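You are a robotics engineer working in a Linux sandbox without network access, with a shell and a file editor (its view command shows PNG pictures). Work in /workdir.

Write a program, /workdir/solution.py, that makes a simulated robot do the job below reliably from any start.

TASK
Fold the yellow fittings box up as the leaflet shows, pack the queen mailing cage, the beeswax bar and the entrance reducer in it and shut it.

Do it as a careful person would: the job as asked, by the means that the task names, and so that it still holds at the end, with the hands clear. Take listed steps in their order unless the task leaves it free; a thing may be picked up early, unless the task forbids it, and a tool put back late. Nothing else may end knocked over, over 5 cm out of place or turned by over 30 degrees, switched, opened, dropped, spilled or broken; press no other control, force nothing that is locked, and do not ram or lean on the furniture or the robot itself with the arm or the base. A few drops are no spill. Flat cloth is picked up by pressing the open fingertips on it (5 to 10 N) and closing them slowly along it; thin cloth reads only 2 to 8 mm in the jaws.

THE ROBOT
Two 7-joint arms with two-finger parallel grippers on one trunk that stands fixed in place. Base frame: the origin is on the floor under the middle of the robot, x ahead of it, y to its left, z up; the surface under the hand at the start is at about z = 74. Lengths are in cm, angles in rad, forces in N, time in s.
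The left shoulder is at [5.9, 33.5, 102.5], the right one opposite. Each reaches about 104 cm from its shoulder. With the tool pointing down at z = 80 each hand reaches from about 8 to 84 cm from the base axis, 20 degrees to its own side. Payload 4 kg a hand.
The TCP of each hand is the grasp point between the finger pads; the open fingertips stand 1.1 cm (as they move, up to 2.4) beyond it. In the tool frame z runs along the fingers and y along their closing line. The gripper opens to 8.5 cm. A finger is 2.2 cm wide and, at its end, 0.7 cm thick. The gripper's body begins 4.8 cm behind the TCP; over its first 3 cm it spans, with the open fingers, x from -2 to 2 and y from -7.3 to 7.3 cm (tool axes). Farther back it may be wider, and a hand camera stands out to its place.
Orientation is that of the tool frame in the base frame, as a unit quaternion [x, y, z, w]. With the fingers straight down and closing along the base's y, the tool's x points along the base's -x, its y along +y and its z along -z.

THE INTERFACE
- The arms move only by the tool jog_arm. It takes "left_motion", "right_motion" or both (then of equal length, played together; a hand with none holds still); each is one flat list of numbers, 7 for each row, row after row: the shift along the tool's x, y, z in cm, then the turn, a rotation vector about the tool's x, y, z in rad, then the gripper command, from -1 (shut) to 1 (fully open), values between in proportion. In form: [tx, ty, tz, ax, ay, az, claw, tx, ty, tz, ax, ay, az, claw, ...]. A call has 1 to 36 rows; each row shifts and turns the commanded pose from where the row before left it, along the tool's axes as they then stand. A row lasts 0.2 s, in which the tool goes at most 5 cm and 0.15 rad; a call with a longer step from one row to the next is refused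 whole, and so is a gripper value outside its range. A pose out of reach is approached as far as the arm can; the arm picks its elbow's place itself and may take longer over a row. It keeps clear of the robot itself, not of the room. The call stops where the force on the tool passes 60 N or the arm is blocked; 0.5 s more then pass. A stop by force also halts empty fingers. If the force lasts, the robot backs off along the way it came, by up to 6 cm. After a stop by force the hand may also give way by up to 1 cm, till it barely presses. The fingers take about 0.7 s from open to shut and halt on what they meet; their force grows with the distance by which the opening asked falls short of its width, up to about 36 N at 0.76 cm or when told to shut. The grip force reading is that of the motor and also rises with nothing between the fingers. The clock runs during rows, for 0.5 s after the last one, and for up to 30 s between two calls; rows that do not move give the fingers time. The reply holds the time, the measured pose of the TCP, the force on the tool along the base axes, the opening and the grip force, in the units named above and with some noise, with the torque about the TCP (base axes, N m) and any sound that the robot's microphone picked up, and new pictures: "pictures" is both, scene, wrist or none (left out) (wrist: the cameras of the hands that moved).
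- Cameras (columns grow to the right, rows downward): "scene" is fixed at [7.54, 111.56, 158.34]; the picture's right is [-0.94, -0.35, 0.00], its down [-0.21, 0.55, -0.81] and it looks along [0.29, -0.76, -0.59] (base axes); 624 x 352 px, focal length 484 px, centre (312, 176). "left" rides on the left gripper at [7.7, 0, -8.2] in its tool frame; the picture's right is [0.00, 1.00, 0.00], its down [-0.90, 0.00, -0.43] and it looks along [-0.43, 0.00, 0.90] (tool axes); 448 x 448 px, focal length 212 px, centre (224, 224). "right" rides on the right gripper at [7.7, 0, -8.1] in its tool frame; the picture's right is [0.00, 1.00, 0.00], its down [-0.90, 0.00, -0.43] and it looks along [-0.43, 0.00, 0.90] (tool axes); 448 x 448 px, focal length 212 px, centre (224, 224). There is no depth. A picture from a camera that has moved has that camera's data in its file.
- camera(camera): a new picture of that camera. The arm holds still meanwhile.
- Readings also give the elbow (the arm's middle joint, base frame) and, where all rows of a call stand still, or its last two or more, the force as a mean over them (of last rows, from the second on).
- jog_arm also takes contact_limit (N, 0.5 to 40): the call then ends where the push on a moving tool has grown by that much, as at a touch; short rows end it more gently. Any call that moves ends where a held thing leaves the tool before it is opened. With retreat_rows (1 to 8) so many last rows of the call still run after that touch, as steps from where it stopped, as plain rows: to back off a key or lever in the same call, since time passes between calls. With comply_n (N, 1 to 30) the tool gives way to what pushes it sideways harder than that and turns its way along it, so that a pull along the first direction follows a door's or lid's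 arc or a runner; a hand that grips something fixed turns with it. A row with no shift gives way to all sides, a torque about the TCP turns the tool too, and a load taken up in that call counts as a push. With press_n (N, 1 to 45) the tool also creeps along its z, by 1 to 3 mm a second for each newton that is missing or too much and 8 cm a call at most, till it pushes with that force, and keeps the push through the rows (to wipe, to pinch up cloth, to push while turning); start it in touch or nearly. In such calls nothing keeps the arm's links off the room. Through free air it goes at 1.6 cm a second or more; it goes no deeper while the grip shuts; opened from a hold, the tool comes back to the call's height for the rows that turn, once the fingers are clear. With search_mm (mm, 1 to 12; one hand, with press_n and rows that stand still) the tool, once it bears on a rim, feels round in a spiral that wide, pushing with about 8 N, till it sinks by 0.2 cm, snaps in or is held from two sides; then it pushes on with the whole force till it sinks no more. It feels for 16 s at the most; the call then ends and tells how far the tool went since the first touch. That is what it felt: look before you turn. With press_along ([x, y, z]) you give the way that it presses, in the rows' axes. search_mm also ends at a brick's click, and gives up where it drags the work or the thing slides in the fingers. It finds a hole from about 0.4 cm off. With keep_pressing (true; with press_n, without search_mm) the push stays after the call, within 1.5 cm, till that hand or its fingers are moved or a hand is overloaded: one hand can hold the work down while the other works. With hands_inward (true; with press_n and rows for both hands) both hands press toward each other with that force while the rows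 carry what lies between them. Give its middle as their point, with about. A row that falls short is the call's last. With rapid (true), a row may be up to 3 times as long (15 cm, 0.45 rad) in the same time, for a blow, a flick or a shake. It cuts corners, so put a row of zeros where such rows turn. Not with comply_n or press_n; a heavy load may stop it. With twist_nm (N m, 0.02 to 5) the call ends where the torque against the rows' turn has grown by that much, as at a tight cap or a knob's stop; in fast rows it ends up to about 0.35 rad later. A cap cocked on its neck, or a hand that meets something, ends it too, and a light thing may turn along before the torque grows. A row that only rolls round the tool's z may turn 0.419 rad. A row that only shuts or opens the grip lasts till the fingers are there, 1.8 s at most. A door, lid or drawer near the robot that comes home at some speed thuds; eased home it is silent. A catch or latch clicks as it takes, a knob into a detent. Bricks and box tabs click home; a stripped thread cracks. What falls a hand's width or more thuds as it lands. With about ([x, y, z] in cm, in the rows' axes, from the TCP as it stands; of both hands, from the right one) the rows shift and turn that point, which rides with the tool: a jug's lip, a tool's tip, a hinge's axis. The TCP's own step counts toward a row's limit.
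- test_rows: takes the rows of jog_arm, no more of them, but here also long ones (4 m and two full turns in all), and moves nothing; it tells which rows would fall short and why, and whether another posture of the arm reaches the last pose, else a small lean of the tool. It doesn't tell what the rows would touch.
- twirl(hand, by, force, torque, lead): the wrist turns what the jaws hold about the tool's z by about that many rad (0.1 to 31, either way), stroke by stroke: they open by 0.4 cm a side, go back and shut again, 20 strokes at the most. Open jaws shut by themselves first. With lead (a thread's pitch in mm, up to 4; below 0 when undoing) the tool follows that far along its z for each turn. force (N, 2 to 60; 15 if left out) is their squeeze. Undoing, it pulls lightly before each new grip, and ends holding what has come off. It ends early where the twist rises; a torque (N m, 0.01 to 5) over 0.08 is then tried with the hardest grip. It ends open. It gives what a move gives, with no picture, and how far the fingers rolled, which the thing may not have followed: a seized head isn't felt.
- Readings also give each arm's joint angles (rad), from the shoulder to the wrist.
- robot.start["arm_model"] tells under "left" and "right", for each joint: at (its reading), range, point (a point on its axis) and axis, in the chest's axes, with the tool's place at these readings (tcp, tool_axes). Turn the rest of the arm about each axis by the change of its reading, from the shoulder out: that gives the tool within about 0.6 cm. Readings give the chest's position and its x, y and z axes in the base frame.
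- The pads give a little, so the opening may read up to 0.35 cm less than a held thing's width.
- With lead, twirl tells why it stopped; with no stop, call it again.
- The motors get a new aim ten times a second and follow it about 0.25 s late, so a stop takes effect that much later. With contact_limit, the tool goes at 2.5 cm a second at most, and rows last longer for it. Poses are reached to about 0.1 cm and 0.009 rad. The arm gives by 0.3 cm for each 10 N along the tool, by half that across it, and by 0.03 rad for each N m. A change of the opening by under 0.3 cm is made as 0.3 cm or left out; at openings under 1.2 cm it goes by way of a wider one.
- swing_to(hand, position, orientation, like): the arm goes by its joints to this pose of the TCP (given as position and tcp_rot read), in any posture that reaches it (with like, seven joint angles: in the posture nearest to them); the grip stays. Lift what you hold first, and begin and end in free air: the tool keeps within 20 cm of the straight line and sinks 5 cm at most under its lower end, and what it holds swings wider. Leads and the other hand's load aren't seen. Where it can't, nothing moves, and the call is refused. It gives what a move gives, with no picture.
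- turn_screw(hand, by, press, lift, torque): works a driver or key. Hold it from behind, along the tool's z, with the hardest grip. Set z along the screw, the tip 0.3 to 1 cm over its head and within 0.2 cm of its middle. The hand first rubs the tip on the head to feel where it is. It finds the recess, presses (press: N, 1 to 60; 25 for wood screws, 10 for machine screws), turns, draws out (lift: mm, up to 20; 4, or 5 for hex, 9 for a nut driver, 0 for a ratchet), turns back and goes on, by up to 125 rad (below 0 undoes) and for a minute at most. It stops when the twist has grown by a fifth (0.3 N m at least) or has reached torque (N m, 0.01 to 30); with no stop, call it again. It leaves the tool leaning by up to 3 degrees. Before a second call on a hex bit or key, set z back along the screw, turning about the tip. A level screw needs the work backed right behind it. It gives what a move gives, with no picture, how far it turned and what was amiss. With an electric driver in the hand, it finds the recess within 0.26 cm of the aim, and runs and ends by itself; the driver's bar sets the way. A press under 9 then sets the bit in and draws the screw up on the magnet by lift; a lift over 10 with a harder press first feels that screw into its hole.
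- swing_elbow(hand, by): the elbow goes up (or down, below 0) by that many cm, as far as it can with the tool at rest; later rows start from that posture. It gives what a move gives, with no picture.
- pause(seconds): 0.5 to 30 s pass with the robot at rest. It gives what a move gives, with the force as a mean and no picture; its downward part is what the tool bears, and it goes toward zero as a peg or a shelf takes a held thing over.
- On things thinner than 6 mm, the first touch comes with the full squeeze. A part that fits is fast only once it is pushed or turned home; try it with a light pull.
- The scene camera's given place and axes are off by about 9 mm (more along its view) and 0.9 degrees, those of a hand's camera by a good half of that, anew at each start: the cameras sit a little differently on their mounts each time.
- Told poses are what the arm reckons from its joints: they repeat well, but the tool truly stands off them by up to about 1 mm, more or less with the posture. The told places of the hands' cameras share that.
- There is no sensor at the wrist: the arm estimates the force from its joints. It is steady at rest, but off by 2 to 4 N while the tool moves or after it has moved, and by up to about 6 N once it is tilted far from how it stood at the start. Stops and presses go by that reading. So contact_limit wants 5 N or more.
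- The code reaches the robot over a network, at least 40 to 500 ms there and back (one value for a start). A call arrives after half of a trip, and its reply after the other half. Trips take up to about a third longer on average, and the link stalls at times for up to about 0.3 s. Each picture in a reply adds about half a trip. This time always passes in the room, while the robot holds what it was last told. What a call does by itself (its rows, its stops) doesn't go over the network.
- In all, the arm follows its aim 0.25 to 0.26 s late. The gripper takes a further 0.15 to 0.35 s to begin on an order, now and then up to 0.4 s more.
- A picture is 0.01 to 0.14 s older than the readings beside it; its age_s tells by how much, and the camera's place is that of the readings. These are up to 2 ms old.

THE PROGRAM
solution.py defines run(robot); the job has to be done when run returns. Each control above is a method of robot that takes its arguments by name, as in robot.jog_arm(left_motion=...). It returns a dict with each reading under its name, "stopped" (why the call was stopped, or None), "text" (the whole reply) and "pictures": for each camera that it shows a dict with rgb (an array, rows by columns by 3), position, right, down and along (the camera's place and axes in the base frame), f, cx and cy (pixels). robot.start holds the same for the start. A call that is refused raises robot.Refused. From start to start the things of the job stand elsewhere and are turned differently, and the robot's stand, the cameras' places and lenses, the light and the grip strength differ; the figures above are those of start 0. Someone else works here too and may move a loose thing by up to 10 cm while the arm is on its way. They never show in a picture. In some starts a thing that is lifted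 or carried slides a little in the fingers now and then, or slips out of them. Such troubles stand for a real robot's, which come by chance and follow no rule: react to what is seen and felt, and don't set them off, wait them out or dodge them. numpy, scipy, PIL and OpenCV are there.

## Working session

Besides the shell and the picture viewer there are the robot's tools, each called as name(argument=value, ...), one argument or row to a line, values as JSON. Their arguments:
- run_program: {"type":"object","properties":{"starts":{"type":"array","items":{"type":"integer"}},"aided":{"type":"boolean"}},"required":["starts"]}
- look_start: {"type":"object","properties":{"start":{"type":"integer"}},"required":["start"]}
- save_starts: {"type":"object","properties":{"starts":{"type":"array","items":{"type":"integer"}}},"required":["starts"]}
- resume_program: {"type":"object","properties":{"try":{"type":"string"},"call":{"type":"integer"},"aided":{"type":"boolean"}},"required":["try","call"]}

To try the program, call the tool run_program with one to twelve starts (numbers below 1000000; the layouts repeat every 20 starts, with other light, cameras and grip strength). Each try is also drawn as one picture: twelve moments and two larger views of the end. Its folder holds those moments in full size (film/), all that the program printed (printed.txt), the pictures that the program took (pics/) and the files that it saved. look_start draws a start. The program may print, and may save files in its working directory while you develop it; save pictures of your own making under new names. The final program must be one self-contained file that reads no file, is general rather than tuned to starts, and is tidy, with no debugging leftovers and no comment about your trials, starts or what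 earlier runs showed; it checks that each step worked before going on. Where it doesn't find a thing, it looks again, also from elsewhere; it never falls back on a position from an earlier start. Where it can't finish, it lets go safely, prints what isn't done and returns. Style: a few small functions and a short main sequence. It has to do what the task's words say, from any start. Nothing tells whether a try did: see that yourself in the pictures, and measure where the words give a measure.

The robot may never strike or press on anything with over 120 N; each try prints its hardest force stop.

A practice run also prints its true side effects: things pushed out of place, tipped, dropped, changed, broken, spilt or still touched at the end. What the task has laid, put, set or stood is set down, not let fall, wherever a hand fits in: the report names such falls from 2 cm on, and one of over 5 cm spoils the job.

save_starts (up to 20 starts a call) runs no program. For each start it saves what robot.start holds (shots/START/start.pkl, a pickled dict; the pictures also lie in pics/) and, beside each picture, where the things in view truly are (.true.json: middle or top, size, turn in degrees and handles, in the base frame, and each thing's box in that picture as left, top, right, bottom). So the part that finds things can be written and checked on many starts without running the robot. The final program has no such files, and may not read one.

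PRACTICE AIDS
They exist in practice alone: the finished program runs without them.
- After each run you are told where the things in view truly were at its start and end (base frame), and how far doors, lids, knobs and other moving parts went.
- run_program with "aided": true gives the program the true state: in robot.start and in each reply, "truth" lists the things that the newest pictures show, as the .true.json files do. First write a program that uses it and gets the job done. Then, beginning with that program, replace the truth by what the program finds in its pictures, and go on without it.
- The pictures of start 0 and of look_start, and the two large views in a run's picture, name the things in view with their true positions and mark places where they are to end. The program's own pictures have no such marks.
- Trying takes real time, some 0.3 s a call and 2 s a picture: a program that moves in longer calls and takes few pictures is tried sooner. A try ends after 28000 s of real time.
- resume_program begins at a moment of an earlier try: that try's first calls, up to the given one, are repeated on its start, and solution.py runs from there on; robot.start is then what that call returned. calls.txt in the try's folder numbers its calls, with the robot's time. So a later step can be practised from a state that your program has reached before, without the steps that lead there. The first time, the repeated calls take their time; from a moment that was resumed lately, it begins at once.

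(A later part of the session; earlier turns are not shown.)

resume_program(
  try="013_start4",
  call=51,
  aided=true,
)

```text
start 4: the program ran to its end; ended at 167 s after 19 calls; force stops 0; side effects: kit box is still touched; picture: runs/014_start4/film.png
truly, at the start (base frame, cm): yellow fittings box middle [47.4, 15.6, 74.1], turned -6.0 degrees; queen mailing cage middle [33.2, -6.2, 75.0], turned -26.0 degrees; yellow fittings box inside top [47.5, 15.8, 74.3], turned -6.0 degrees; beeswax bar middle [46.7, -16.1, 74.9], turned -89.0 degrees; entrance reducer middle [60.6, -15.0, 74.9], turned -58.0 degrees; yellow fittings box back wall middle [48.4, 25.6, 74.1], turned to -0.0 degrees (shut 90.0, open 0.0); yellow fittings box right back ear middle [59.4, 24.5, 74.1], turned to 0.0 degrees (shut 90.0, open 0.0); yellow fittings box lid middle [49.4, 35.1, 74.1], turned to 0.0 degrees (shut 90.0, open 0.0); yellow fittings box right lid wing middle [59.4, 34.5, 74.1], turned to 0.0 degrees (shut 90.0, open 0.0); fittings box leaflet middle [75.2, 34.6, 87.3], turned -77.0 degrees; yellow fittings box right side middle [58.5, 14.5, 74.1], turned to 0.0 degrees (shut 90.0, open 0.0); yellow fittings box left back ear middle [37.4, 26.7, 74.1], turned to 0.0 degrees (shut 90.0, open 0.0); yellow fittings box left lid wing middle [39.4, 36.4, 74.1], turned to 0.0 degrees (shut 90.0, open 0.0); yellow fittings box lid flap middle [50.3, 44.2, 74.1], turned to 0.0 degrees (shut 90.0, open 0.0); yellow fittings box inner wall middle [45.9, 0.2, 74.1], turned to 0.0 degrees (shut 90.0, open 0.0); yellow fittings box left side middle [36.4, 16.7, 74.1], turned to 0.0 degrees (shut 90.0, open 0.0)
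truly, at the end (base frame, cm): yellow fittings box middle [48.3, 15.2, 74.1], turned -6.0 degrees; queen mailing cage middle [33.2, -6.2, 75.0], turned -26.0 degrees; yellow fittings box inside top [48.4, 15.4, 74.3], turned -6.0 degrees; beeswax bar middle [46.7, -16.1, 74.9], turned -89.0 degrees; entrance reducer middle [60.6, -15.0, 74.9], turned -58.0 degrees; yellow fittings box back wall middle [49.3, 25.2, 74.2], turned to 0.4 degrees (shut 90.0, open 0.0); yellow fittings box right front ear middle [54.3, 7.4, 77.4], turned to 91.9 degrees (shut 90.0, open 0.0); yellow fittings box left back ear middle [39.3, 26.1, 76.2], turned to -11.1 degrees (shut 90.0, open 0.0); yellow fittings box left front ear middle [40.9, 8.7, 77.5], turned to 92.9 degrees (shut 90.0, open 0.0); yellow fittings box right back ear middle [59.0, 24.2, 76.3], turned to -7.4 degrees (shut 90.0, open 0.0); yellow fittings box front wall middle [47.4, 5.2, 74.7], turned to 13.0 degrees (shut 90.0, open 0.0); yellow fittings box wall top middle [47.1, 2.6, 75.4], turned to 13.8 degrees (shut 90.0, open 0.0); yellow fittings box inner wall middle [46.9, 0.2, 76.7], turned to 2.1 degrees (shut 90.0, open 0.0); yellow fittings box left side middle [38.8, 16.1, 76.4], turned to 68.3 degrees (shut 90.0, open 0.0); yellow fittings box right side middle [57.7, 14.3, 76.4], turned to 70.6 degrees (shut 90.0, open 0.0); yellow fittings box lid middle [50.2, 34.7, 74.2], turned to -0.4 degrees (shut 90.0, open 0.0)
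truly, parts that move: yellow fittings box back wall turns from 90 (shut) to 0 (open) degrees: -0 at the start, -0 to 0.4 on the way, 0.4 at the end; yellow fittings box right back ear turns from 90 (shut) to 0 (open) degrees: 0 at the start, -7.5 to 0 on the way, -7.4 at the end; yellow fittings box lid turns from 90 (shut) to 0 (open) degrees: 0 at the start, -0.4 to 0 on the way, -0.4 at the end; yellow fittings box right lid wing turns from 90 (shut) to 0 (open) degrees: 0 at the start, 0 to 0 on the way, 0 at the end; yellow fittings box right side turns from 90 (shut) to 0 (open) degrees: 0 at the start, 0 to 85.3 on the way, 70.6 at the end; yellow fittings box left back ear turns from 90 (shut) to 0 (open) degrees: 0 at the start, -11.2 to 0 on the way, -11.1 at the end; yellow fittings box left lid wing turns from 90 (shut) to 0 (open) degrees: 0 at the start, 0 to 0 on the way, 0 at the end; yellow fittings box lid flap turns from 90 (shut) to 0 (open) degrees: 0 at the start, 0 to 0 on the way, 0 at the end
```

```bash
cd /workdir; dev/l
```

```text
  sync [48.31 15.2  74.  ] -5.4 6
2 table r tip [ -0.02 -19.74   0.01] err [0. 0. 0.] 0.002 F [ 1.8 -1.1 -0.2] w 3.0 touch
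3 bite r tip [  0.07 -18.83   0.02] err [ 0.07 -1.22  0.01] 0.026 F [ -1.5 -20.1   7.6] w 3.0 
4 lift r tip [  0.08 -13.53   7.89] err [ 0.08 -0.2  -0.04] 0.005 F [-0.7 -4.6  0. ] w 3.0 
        box [-0.   0.   0.1] -5.0 0 nS=68 fS=71 nFE=93 fFE=92 fBE=-7 FW=32 WT=37 IW=15
        box [-0.   0.   0.1] -5.0 0 nS=68 fS=71 nFE=93 fFE=92 fBE=-7 FW=11 WT=14 IW=2
  sync [48.3  15.23 74.  ] -5.5 6
7 raise r tip [ -0.01 -15.36   6.11] err [-0.01 -0.28  0.06] 0.009 F [ 0.  -5.6  3.8] w 0.0 
        box [ 0.  -0.   0.1] -5.0 0 nS=68 fS=71 nFE=93 fFE=92 nBE=-11 fBE=-7 FW=19 WT=31 IW=12
8 raise r tip [ 0.05 -8.69  8.08] err [ 0.05 -0.    0.08] 0.006 F [ 1.1 -0.4 -1.2] w 0.0 
        box [ 0.  -0.   0.1] -5.0 0 nS=68 fS=71 nFE=93 fFE=92 nBE=-11 fBE=-7 FW=13 WT=14 IW=2
9 t22 r tip [-0.04 -6.06  8.03] err [-0.04 -0.06  0.05] 0.008 F [ 0.7 -1.6  0.1] w 0.0 
        box [ 0.  -0.   0.1] -5.0 0 nS=68 fS=71 nFE=93 fFE=92 nBE=-11 fBE=-7 FW=13 WT=14 IW=2
10 t38 r tip [ 0.04 -7.46  6.41] err [ 0.03 -0.09  0.01] 0.005 F [ 1.9 -0.1  0. ] w 5.0 
        box [ 0.  -0.   0.1] -5.0 0 nS=68 fS=71 nFE=93 fFE=92 nBE=-11 fBE=-7 FW=13 WT=14 IW=2
11 t52 r tip [ 0.05 -6.58  4.76] err [ 0.05 -0.09  0.03] 0.007 F [ 0.9 -1.1  0.3] w 5.0 
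        box [ 0.  -0.   0.1] -5.0 0 nS=68 fS=71 nFE=93 fFE=92 nBE=-11 fBE=-7 FW=13 WT=14 IW=2
12 t60 r tip [ 0.04 -6.6   3.88] err [ 0.04 -0.12  0.07] 0.006 F [ 0.1  0.  -0.4] w 4.48 
        box [ 0.  -0.   0.1] -5.0 0 nS=68 fS=71 nFE=93 fFE=92 nBE=-11 fBE=-7 FW=13 WT=14 IW=2
13 t66 r tip [-0.01 -6.29  3.27] err [-0.02 -0.1   0.07] 0.007 F [ 0.8 -0.4 -0.6] w 3.29 
        box [ 0.  -0.   0.1] -5.0 0 nS=68 fS=71 nFE=93 fFE=92 nBE=-11 fBE=-7 FW=13 WT=14 IW=2
14 t72 r tip [ 0.01 -6.55  2.69] err [ 0.   -0.14  0.03] 0.007 F [ 1.   0.4 -0.7] w 2.79 
        box [ 0.  -0.   0.1] -5.0 0 nS=68 fS=71 nFE=93 fFE=92 nBE=-11 fBE=-7 FW=13 WT=14 IW=2
15 t78 r tip [ 0.04 -6.78  2.28] err [ 0.05 -0.11  0.05] 0.007 F [1.6 0.2 0.1] w 2.28 
        box [ 0.  -0.   0.1] -5.0 0 nS=68 fS=71 nFE=93 fFE=92 nBE=-11 fBE=-7 FW=13 WT=14 IW=2
16 t84 r tip [ 0.05 -7.11  1.91] err [ 0.06 -0.12 -0.02] 0.006 F [ 1.5  0.  -0.9] w 1.6 
        box [ 0.  -0.   0.1] -6.0 0 nS=68 fS=71 nFE=93 fFE=92 nBE=-11 fBE=-7 FW=13 WT=14 IW=2
17 pinch r tip [ 0.03 -7.35  1.89] err [ 0.03 -0.03  0.09] 0.006 F [ 1.  -0.6 -0.9] w 0.55 
        box [ 0.  -0.   0.1] -6.0 0 nS=68 fS=71 nFE=93 fFE=92 nBE=-11 fBE=-7 FW=13 WT=14 IW=2
18 free r tip [-0.   -7.44  8.98] err [ 0.   -0.12 -0.01] 0.006 F [-0.9 -1.2  0.4] w 2.96 
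        box [ 0.  -0.   0.1] -6.0 0 nS=68 fS=71 nFE=93 fFE=92 nBE=-11 fBE=-7 FW=13 WT=14 IW=2
```

```bash
cd /workdir; ls; ls dev; cat dev/lib2.py; cat dev/steps.py; cat dev/mk dev/l; cat dev/rect.py
```

```text
dev
pics
runs
shots
solution.py
start0
l
lib0.py
lib1.py
lib2.py
mk
rect.py
steps.py
import numpy as np, cv2, pickle
from scipy.spatial.transform import Rotation as Rot
np.set_printoptions(precision=2, suppress=True, linewidth=160)
L,R='left','right'
HANDS=(L,R)
def unit(v):
    v=np.asarray(v,float); return v/np.linalg.norm(v)
def rot(axis,deg): return Rot.from_rotvec(unit(axis)*np.radians(deg)).as_matrix()
def rz(d): return rot([0,0,1],d)
DOWN=np.diag([-1.,1,-1])
def ext(w): return float(np.interp(w,[0,1,2.13,4.24,6.44,7.5,8.52],[2.38,2.4,2.39,2.23,1.76,1.45,1.07]))
def log(*a):
    with open('log.txt','a') as f: print(*a,file=f)
def att(yaw,lu=0,lv=0):
    "tool attitude: yaw, and lean of the wrist towards +u / +v, degrees"
    return Rot.from_rotvec(np.radians([-lv,lu,0])).as_matrix()@rz(yaw)@DOWN
def sin(a): return np.sin(np.radians(a))
def cos(a): return np.cos(np.radians(a))
SHORT={'left side':'nS','right side':'fS','left front ear':'nFE','right front ear':'fFE','left back ear':'nBE','right back ear':'fBE','front wall':'FW','wall top':'WT','inner wall':'IW','back wall':'BW','lid':'LID','lid flap':'FL','left lid wing':'nW','right lid wing':'fW'}
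class Bot:
    def __init__(s,robot):
        s.r=robot; s.last=robot.start
        s.cmd={h:s.pose(h) for h in HANDS}
        s.w={h:s.last[h+'_grip_width'] for h in HANDS}
        s.truth={}; s.note(); s.n=0; s.O=np.array([0,0,74.]); s.B=np.eye(3); s.yaw0=0
    def loc(s,p): return s.B.T@(np.array(p)-s.O)
    def note(s):
        s.new=[]
        for t in s.last.get('truth',[]) or []:
            n=t['name'].replace('yellow fittings box','').strip() or 'box'; s.truth[n]=t; s.new.append(n)
    def pose(s,h):
        return np.array(s.last[h+'_position'],float),Rot.from_quat(s.last[h+'_tcp_rot']).as_matrix()
    def rows(s,h,way,step,ang):
        p0,R0=s.cmd[h]; out=[]
        for p,Q,w in way:
            rv=Rot.from_matrix(R0.T@Q).as_rotvec()
            n=int(max(1,np.ceil(np.linalg.norm(p-p0)/step),np.ceil(np.linalg.norm(rv)/ang)))
            out+=[(p0+(p-p0)*k/n,R0@Rot.from_rotvec(rv*k/n).as_matrix(),w) for k in range(1,n+1)]
            p0,R0=p,Q
        return out
    def flat(s,h,poses):
        p0,R0=s.cmd[h]; out=[]
        for p,Q,w in poses:
            out+=[*(R0.T@(p-p0)),*Rot.from_matrix(R0.T@Q).as_rotvec(),np.clip(w/4.26-1,-1,1)]; p0,R0=p,Q
        return [float(v) for v in out]
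    def path(s,h,way,step=4.0,ang=0.14,tag='',show=None,**kw):
        poses=s.rows(h,way,step,ang); text=''
        while poses:
            part,poses=poses[:36],poses[36:]
            k=dict(kw)
            if show and not poses: k['pictures']=show
            s.last=s.r.jog_arm(**{h+'_motion':s.flat(h,part)},**k); s.n+=1
            s.cmd[h]=part[-1][:2]; s.w[h]=part[-1][2]
            st=s.last['stopped']
            if 'click' in s.last['text'].lower() or 'sound' in s.last['text'].lower() or 'heard' in s.last['text'].lower(): log('   TEXT',[l for l in s.last['text'].split('\n') if 'click' in l.lower() or 'sound' in l.lower() or 'heard' in l.lower()])
            if st:
                row=int(st.split('row ')[1].split()[0].strip(':,')) if 'row ' in st else len(part)
                row=min(row,len(part))
                if 'held thing left' in st:
                    s.cmd[h]=s.pose(h); poses=s.rows(h,part[row-1:]+poses,step,ang); continue
                s.cmd[h]=(s.pose(h)[0],part[row-1][1]) if 'as was asked' in st else s.pose(h)
                if 'as was asked' not in st: log('   STOP',st)
                break
        q,Q=s.pose(h); p,Rc=s.cmd[h]
        if tag: log(s.n,tag,h[0],'tip',s.loc(q+Q[:,2]*ext(s.last[h+'_grip_width'])),'err',s.B.T@(q-p),'%.3f'%Rot.from_matrix(Q.T@Rc).magnitude(),'F',np.round(s.B.T@s.last[h+'_force'],1),'w',s.last[h+'_grip_width'],'touch' if s.last['stopped'] else '')
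        if 'press_n' in kw: s.cmd[h]=(q,Rc)
        s.note()
        if show: s.state()
        return s.last
    def sync(s,look=None):
        if look: s.last={**s.last,**s.r.camera(camera=look)}; s.note()
        t=s.truth['box']
        A=[];Bp=[]
        for n,q in (('box',(0,0)),('back wall',(0,7.65)),('front wall',(0,-7.65)),('left side',(-8.65,0)),('right side',(8.65,0)),('lid',(0,12.46)),('lid flap',(0,26.75))):
            if n in s.new and (n not in('lid','lid flap') or abs(s.truth['back wall']['now'])<2):
                A.append(q); Bp.append(s.truth[n]['centre' if n=='box' else 'pivot'][:2])
        A=np.array(A,float);Bp=np.array(Bp); yaw=t['yaw']
        if len(A)>2:
            a=A-A.mean(0); c=Bp-Bp.mean(0); yaw=np.degrees(np.arctan2((a[:,0]*c[:,1]-a[:,1]*c[:,0]).sum(),(a*c).sum()))
        s.yaw0=yaw; s.B=rz(yaw); s.O=np.array([*(Bp.mean(0)-s.B[:2,:2]@A.mean(0)),74.]) if len(A) else np.array([*t['centre'][:2],74.])
        log('  sync',s.O,'%.1f'%yaw,len(A))
    def tip(s,p,A,w,off=(0,0,0)):
        Rw=s.B@A
        return (s.O+s.B@np.array(p,float)-Rw@(np.array(off,float)+[0,0,ext(w)]),Rw,w)
    def state(s,tag=''):
        t=s.truth['box']
        log('      ',tag,'box',np.round(s.loc(t['centre']),1),t['yaw'],t['tilt'],' '.join('%s=%.0f'%(SHORT[n],s.truth[n]['now']) for n in SHORT if n in s.new and abs(s.truth[n]['now'])>0.9))
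    def yaw(s,h):
        x=s.cmd[h][1]; z=x[:,2]; ax=np.cross(z,[0,0,-1]); a=np.arcsin(np.clip(np.linalg.norm(ax),0,1))
        x=Rot.from_rotvec(ax/(np.linalg.norm(ax)+1e-9)*a).as_matrix()@x[:,0]
        y=np.degrees(np.arctan2(-x[1],-x[0]))
        q7=np.degrees(s.last[h+'_joint angles'][6])
        guess=(139-q7) if h==L else -(143-q7)
        return y+360*np.round((guess-y)/360)
    def travel(s,h,goal,yaw,height=14,**kw):
        "up, across with the wrist turned the way its joint allows, and down to goal"
        p0,R0=s.cmd[h]; p1,R1,w=goal; y0=s.yaw(h); y1=yaw+s.yaw0
        T0=Rot.from_matrix(R0@(rz(y0)@DOWN).T).as_rotvec(); T1=Rot.from_matrix(R1@(rz(y1)@DOWN).T).as_rotvec()
        a=np.array([*p0[:2],max(p0[2],74+height)]); c=np.array([*p1[:2],max(p1[2],74+height)])
        way=[(a,R0,s.w[h])]
        n=int(max(abs(y1-y0)/7.5,np.linalg.norm(c-a)/4,1))+1
        for k in range(1,n+1):
            f=k/n; way.append((a+(c-a)*f,Rot.from_rotvec(T0+(T1-T0)*f).as_matrix()@rz(y0+(y1-y0)*f)@DOWN,w))
        r=s.path(h,way+[goal],ang=0.149,**kw)
        q,Q=s.pose(h)
        if np.linalg.norm(q-p1)>0.2 or Rot.from_matrix(Q.T@R1).magnitude()>0.02:
            log('  TRAVEL off',h,q-p1,Rot.from_matrix(Q.T@R1).magnitude(),s.last[h+'_joint angles'])
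            s.cmd[h]=(q,Q); r=s.path(h,[goal])
        else: s.cmd[h]=(p1+0.5*(q-p1),R1)
        return r
    def hold(s,h,u,v,yaw,lu=0,lv=0,w=3,force=30,z=0.3):
        A=att(yaw,lu,lv)
        s.travel(h,s.tip([u,v,z+1.5],A,w),yaw)
        s.path(h,[s.tip([u,v,-0.5],A,w)],step=.25,contact_limit=5)
        p,Q=s.cmd[h]
        s.path(h,[(p,Q,w)]*8,press_n=force,keep_pressing=True,press_along=[float(x) for x in Q.T@[0,0,-1]],tag='hold')
    def release(s,h,up=12):
        q,Q=s.pose(h); s.cmd[h]=(q,Q)
        s.path(h,[(q+[0,0,1.5],Q,s.w[h])],step=0.5)
        s.path(h,[(q+[0,0,up],Q,s.w[h])]); s.cmd[h]=s.pose(h)
    def park(s,h):
        s.travel(h,s.tip([0,30 if h==L else -26,22],att(0),s.w[h]),0)
def lift_flat(b,h,hinge,out,width,yaw,w=3,top=70,bite=1.35,show=None):
    hinge=np.array([*hinge,0.]); out=np.array([*out,0.]); A=att(yaw)
    off=(-1.1*np.sign(A[:,0]@out),0,0)
    T=lambda r,z:b.tip(hinge+out*r+[0,0,z],A,w,off)
    b.travel(h,T(width+1,0.8),yaw)
    b.path(h,[T(width+1,-0.6)],step=.2,contact_limit=5,tag='table')
    z0=b.loc(b.pose(h)[0])[2]-ext(w)
    b.path(h,[T(width-bite,z0)],step=.4,tag='bite')
    arc=[T((width-bite+a/70*0.4)*cos(a),z0+(width-bite+a/70*0.4)*sin(a)) for a in np.arange(10,top+1,10)]
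    b.path(h,arc,step=.8,tag='lift',show=show)
    b.path(h,[T((width+.8)*cos(top),(width+.8)*sin(top)),T(width+1.5,(width+.8)*sin(top))],step=1,show='wrist')
    return T
def sweep(T,width,a0,a1,r):
    way=[]
    for a in np.linspace(a0,a1,int(abs(a1-a0)/7)+2):
        if a<=90: way.append(T(width*cos(a)+0.15,min(r-0.2,width*sin(a)-1.3)))
        else: way.append(T(r*cos(a)+0.15*sin(a),0.15+r*sin(a)-0.15*cos(a)))
    return way
def side(b,s,over=165):
    folder,holder=(R,L) if s<0 else (L,R)
    b.hold(holder,-s*5.5,0,180 if s<0 else 0)
    yaw=0 if s<0 else 180
    T=lift_flat(b,folder,(s*8.65,0),(s,0),4.8,yaw)
    b.sync()
    b.path(folder,[T(6.3,0.8)])
    b.path(folder,sweep(T,4.8,25,over,3.5),tag='over',show='wrist')
    b.path(folder,sweep(T,4.8,over,60,3.5)+[T(5,3.3),T(5,9)],show='both')
    b.release(holder)
def ear(b,h,s,e,yaw,lean=10):
    "s: side sign, e: end sign (-1 front)"
    A=att(yaw,s*lean); w=8.5
    k=np.sign(A[:,1]@[-s,0,0])
    def P(a,c,z): # a: inward from the side plane, c: outward beyond the hinge, z along the side
        return np.array([s*(8.65-a*cos(lean)+z*sin(lean)),e*(7.32+c),0.15+z*cos(lean)+a*sin(lean)])
    F=lambda a,c,z=2.0:b.tip(P(a,c,z),A,w,(0,k*4.6,0))
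    b.travel(h,F(-2,4.2,7),yaw)
    b.path(h,[F(-2,4.2)])
    b.path(h,[F(0,4.2),F(1.5,4),F(3,3.2)],step=.8,tag='ear45',show='wrist')
    b.path(h,[F(3.9,2),F(4.1,0.5),F(4,-1),F(3.3,-2.5),F(3,-3.2)],step=.8,tag='ear135',show='wrist')
    G=lambda w,a=0.15:b.tip(P(a,-3.2,2.0),A,w)
    b.path(h,[G(7.5,0),G(6),G(4.5),G(3),G(2),G(1.2),G(1.2),G(1.2)],tag='pinch',show='wrist')
    b.path(h,[G(3),G(5),G(7),G(8.5,0),F(4.1,-1),F(4.1,1.8),F(4.1,1.8,8)],tag='free',show='wrist')
def front(b):
    T=lift_flat(b,R,(0,-7.65),(0,-1),10.0,-90,bite=1.2,top=60,show='both')
    b.sync()
def roll(b,yaw=0):
    A=att(yaw); k=np.sign(A[1,1])
    Fo=lambda v,z,w:b.tip([0,v,z],A,w,(0,k*(w/2+0.7),0))
    Fi=lambda v,z,w:b.tip([0,v,z],A,w,(0,k*(w/2),0))
    b.travel(R,Fo(-20,2,0),yaw)
    way=[]
    for a in range(25,91,8): way.append(Fo(-7.65-10*cos(a)-0.15,min(8,10*sin(a)-1.5),0))
    b.path(R,way[:4],tag='raise',show='both')
    b.path(R,way[4:],tag='raise',show='both')
    def C(t,d=3.2):
        return -7.65+0.67*sin(t)+d*sin(2*t)-0.15*cos(2*t),4.95+0.67*cos(t)+d*cos(2*t)+0.15*sin(2*t)
    b.path(R,[Fo(*C(t),0) for t in (0,7,15,22)],tag='t22',show='both')
    b.path(R,[Fo(*C(t),w) for t,w in ((28,2),(33,3.5),(38,5),(38,5),(38,5))],tag='t38',show='both')
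    b.path(R,[Fo(C(45)[0]+.35,C(45)[1],5),Fi(*C(52),5)],tag='t52',step=.6,show='both')
    b.path(R,[Fi(*C(60),4.5)],tag='t60',step=.6,show='both')
    for t in (66,72,78,84):
        v,z=C(t); w=v+7.8
        b.path(R,[Fi(v,z,w)]*2,tag='t%d'%t,step=.6,show='wrist')
    b.path(R,[b.tip([0,-7.33,1.8],A,0.5)]*4,tag='pinch',show='both')
    b.path(R,[b.tip([0,-7.33,1.8],A,3)]*3+[b.tip([0,-7.33,9],A,3)],tag='free',show='both')
#!/bin/bash
cd /workdir; cat dev/lib2.py dev/steps.py > solution.py; cat >> solution.py
#!/bin/bash
cat $(ls -dt /workdir/runs/* | head -1)/log.txt | cut -c1-${1:-170}
import numpy as np, cv2, json
def load(f):
    c=json.load(open(f+'.json')); c={k:np.array(v) for k,v in c.items()}; c['bgr']=cv2.imread(f+'.png'); return c
def proj(c,P):
    d=P-c['position']; z=d@c['along']
    return np.stack([c['cx']+c['f']*(d@c['right'])/z,c['cy']+c['f']*(d@c['down'])/z],-1)
def rect(c,o,ex,ey,w,h,s):
    u,v=np.meshgrid(np.arange(int(w*s))/s,np.arange(int(h*s))/s)
    uv=proj(c,o+u[...,None]*ex+v[...,None]*ey).astype(np.float32)
    return cv2.remap(c['bgr'],uv[...,0]-0.5,uv[...,1]-0.5,cv2.INTER_CUBIC)
```

View /workdir/start0/pics/000_scene.png

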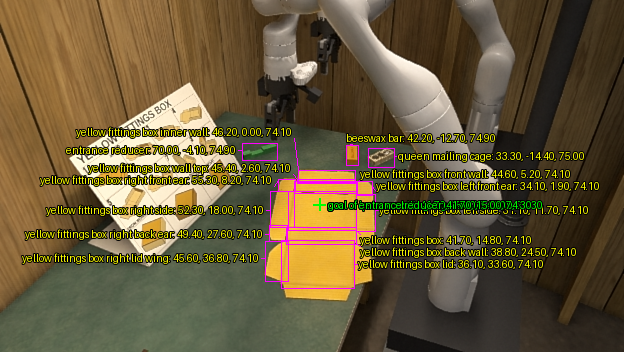

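```bash
cd /workdir; ls runs; ls runs/014_start4 runs/014_start4/pics | head -60; cat runs/014_start4/log.txt; ls pics; tail -20 solution.py
```

```text
002_start6
003_start4
004_start4
005_start4
006_start4
007_start4
008_start4
009_start4
010_start4
011_start4
012_start4
013_start4
014_start4
runs/014_start4:
calls.txt
film
film.png
log.txt
pics
printed.txt
solution.py

runs/014_start4/pics:
071_right.json
071_right.png
072_right.json
072_right.png
077_right.json
077_right.png
077_scene.json
077_scene.png
078_right.json
078_right.png
080_right.json
080_right.png
080_scene.json
080_scene.png
081_right.json
081_right.png
081_scene.json
081_scene.png
082_right.json
082_right.png
082_scene.json
082_scene.png
083_right.json
083_right.png
083_scene.json
083_scene.png
084_right.json
084_right.png
084_scene.json
084_scene.png
085_right.json
085_right.png
085_scene.json
085_scene.png
086_right.json
086_right.png
087_right.json
087_right.png
088_right.json
088_right.png
089_right.json
089_right.png
090_right.json
090_right.png
090_scene.json
090_scene.png
091_right.json
091_right.png
091_scene.json
091_scene.png
  sync [48.31 15.2  74.  ] -5.4 6
2 table r tip [ -0.02 -19.74   0.01] err [0. 0. 0.] 0.002 F [ 1.8 -1.1 -0.2] w 3.0 touch
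3 bite r tip [  0.07 -18.83   0.02] err [ 0.07 -1.22  0.01] 0.026 F [ -1.5 -20.1   7.6] w 3.0 
4 lift r tip [  0.08 -13.53   7.89] err [ 0.08 -0.2  -0.04] 0.005 F [-0.7 -4.6  0. ] w 3.0 
        box [-0.   0.   0.1] -5.0 0 nS=68 fS=71 nFE=93 fFE=92 fBE=-7 FW=32 WT=37 IW=15
        box [-0.   0.   0.1] -5.0 0 nS=68 fS=71 nFE=93 fFE=92 fBE=-7 FW=11 WT=14 IW=2
  sync [48.3  15.23 74.  ] -5.5 6
7 raise r tip [ -0.01 -15.36   6.11] err [-0.01 -0.28  0.06] 0.009 F [ 0.  -5.6  3.8] w 0.0 
        box [ 0.  -0.   0.1] -5.0 0 nS=68 fS=71 nFE=93 fFE=92 nBE=-11 fBE=-7 FW=19 WT=31 IW=12
8 raise r tip [ 0.05 -8.69  8.08] err [ 0.05 -0.    0.08] 0.006 F [ 1.1 -0.4 -1.2] w 0.0 
        box [ 0.  -0.   0.1] -5.0 0 nS=68 fS=71 nFE=93 fFE=92 nBE=-11 fBE=-7 FW=13 WT=14 IW=2
9 t22 r tip [-0.04 -6.06  8.03] err [-0.04 -0.06  0.05] 0.008 F [ 0.7 -1.6  0.1] w 0.0 
        box [ 0.  -0.   0.1] -5.0 0 nS=68 fS=71 nFE=93 fFE=92 nBE=-11 fBE=-7 FW=13 WT=14 IW=2
10 t38 r tip [ 0.04 -7.46  6.41] err [ 0.03 -0.09  0.01] 0.005 F [ 1.9 -0.1  0. ] w 5.0 
        box [ 0.  -0.   0.1] -5.0 0 nS=68 fS=71 nFE=93 fFE=92 nBE=-11 fBE=-7 FW=13 WT=14 IW=2
11 t52 r tip [ 0.05 -6.58  4.76] err [ 0.05 -0.09  0.03] 0.007 F [ 0.9 -1.1  0.3] w 5.0 
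        box [ 0.  -0.   0.1] -5.0 0 nS=68 fS=71 nFE=93 fFE=92 nBE=-11 fBE=-7 FW=13 WT=14 IW=2
12 t60 r tip [ 0.04 -6.6   3.88] err [ 0.04 -0.12  0.07] 0.006 F [ 0.1  0.  -0.4] w 4.48 
        box [ 0.  -0.   0.1] -5.0 0 nS=68 fS=71 nFE=93 fFE=92 nBE=-11 fBE=-7 FW=13 WT=14 IW=2
13 t66 r tip [-0.01 -6.29  3.27] err [-0.02 -0.1   0.07] 0.007 F [ 0.8 -0.4 -0.6] w 3.29 
        box [ 0.  -0.   0.1] -5.0 0 nS=68 fS=71 nFE=93 fFE=92 nBE=-11 fBE=-7 FW=13 WT=14 IW=2
14 t72 r tip [ 0.01 -6.55  2.69] err [ 0.   -0.14  0.03] 0.007 F [ 1.   0.4 -0.7] w 2.79 
        box [ 0.  -0.   0.1] -5.0 0 nS=68 fS=71 nFE=93 fFE=92 nBE=-11 fBE=-7 FW=13 WT=14 IW=2
15 t78 r tip [ 0.04 -6.78  2.28] err [ 0.05 -0.11  0.05] 0.007 F [1.6 0.2 0.1] w 2.28 
        box [ 0.  -0.   0.1] -5.0 0 nS=68 fS=71 nFE=93 fFE=92 nBE=-11 fBE=-7 FW=13 WT=14 IW=2
16 t84 r tip [ 0.05 -7.11  1.91] err [ 0.06 -0.12 -0.02] 0.006 F [ 1.5  0.  -0.9] w 1.6 
        box [ 0.  -0.   0.1] -6.0 0 nS=68 fS=71 nFE=93 fFE=92 nBE=-11 fBE=-7 FW=13 WT=14 IW=2
17 pinch r tip [ 0.03 -7.35  1.89] err [ 0.03 -0.03  0.09] 0.006 F [ 1.  -0.6 -0.9] w 0.55 
        box [ 0.  -0.   0.1] -6.0 0 nS=68 fS=71 nFE=93 fFE=92 nBE=-11 fBE=-7 FW=13 WT=14 IW=2
18 free r tip [-0.   -7.44  8.98] err [ 0.   -0.12 -0.01] 0.006 F [-0.9 -1.2  0.4] w 2.96 
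        box [ 0.  -0.   0.1] -6.0 0 nS=68 fS=71 nFE=93 fFE=92 nBE=-11 fBE=-7 FW=13 WT=14 IW=2
blank.png
hand.png
layouts.png
leaf8.png
leaflet.png
lefts.png
scenes0.png
scenes1.png
    Fi=lambda v,z,w:b.tip([0,v,z],A,w,(0,k*(w/2),0))
    b.travel(R,Fo(-20,2,0),yaw)
    way=[]
    for a in range(25,91,8): way.append(Fo(-7.65-10*cos(a)-0.15,min(8,10*sin(a)-1.5),0))
    b.path(R,way[:4],tag='raise',show='both')
    b.path(R,way[4:],tag='raise',show='both')
    def C(t,d=3.2):
        return -7.65+0.67*sin(t)+d*sin(2*t)-0.15*cos(2*t),4.95+0.67*cos(t)+d*cos(2*t)+0.15*sin(2*t)
    b.path(R,[Fo(*C(t),0) for t in (0,7,15,22)],tag='t22',show='both')
    b.path(R,[Fo(*C(t),w) for t,w in ((28,2),(33,3.5),(38,5),(38,5),(38,5))],tag='t38',show='both')
    b.path(R,[Fo(C(45)[0]+.35,C(45)[1],5),Fi(*C(52),5)],tag='t52',step=.6,show='both')
    b.path(R,[Fi(*C(60),4.5)],tag='t60',step=.6,show='both')
    for t in (66,72,78,84):
        v,z=C(t); w=v+7.8
        b.path(R,[Fi(v,z,w)]*2,tag='t%d'%t,step=.6,show='wrist')
    b.path(R,[b.tip([0,-7.33,1.8],A,0.5)]*4,tag='pinch',show='both')
    b.path(R,[b.tip([0,-7.33,1.8],A,3)]*3+[b.tip([0,-7.33,9],A,3)],tag='free',show='both')
def run(robot):
    b=Bot(robot); b.sync(R)
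    front(b); roll(b)
```

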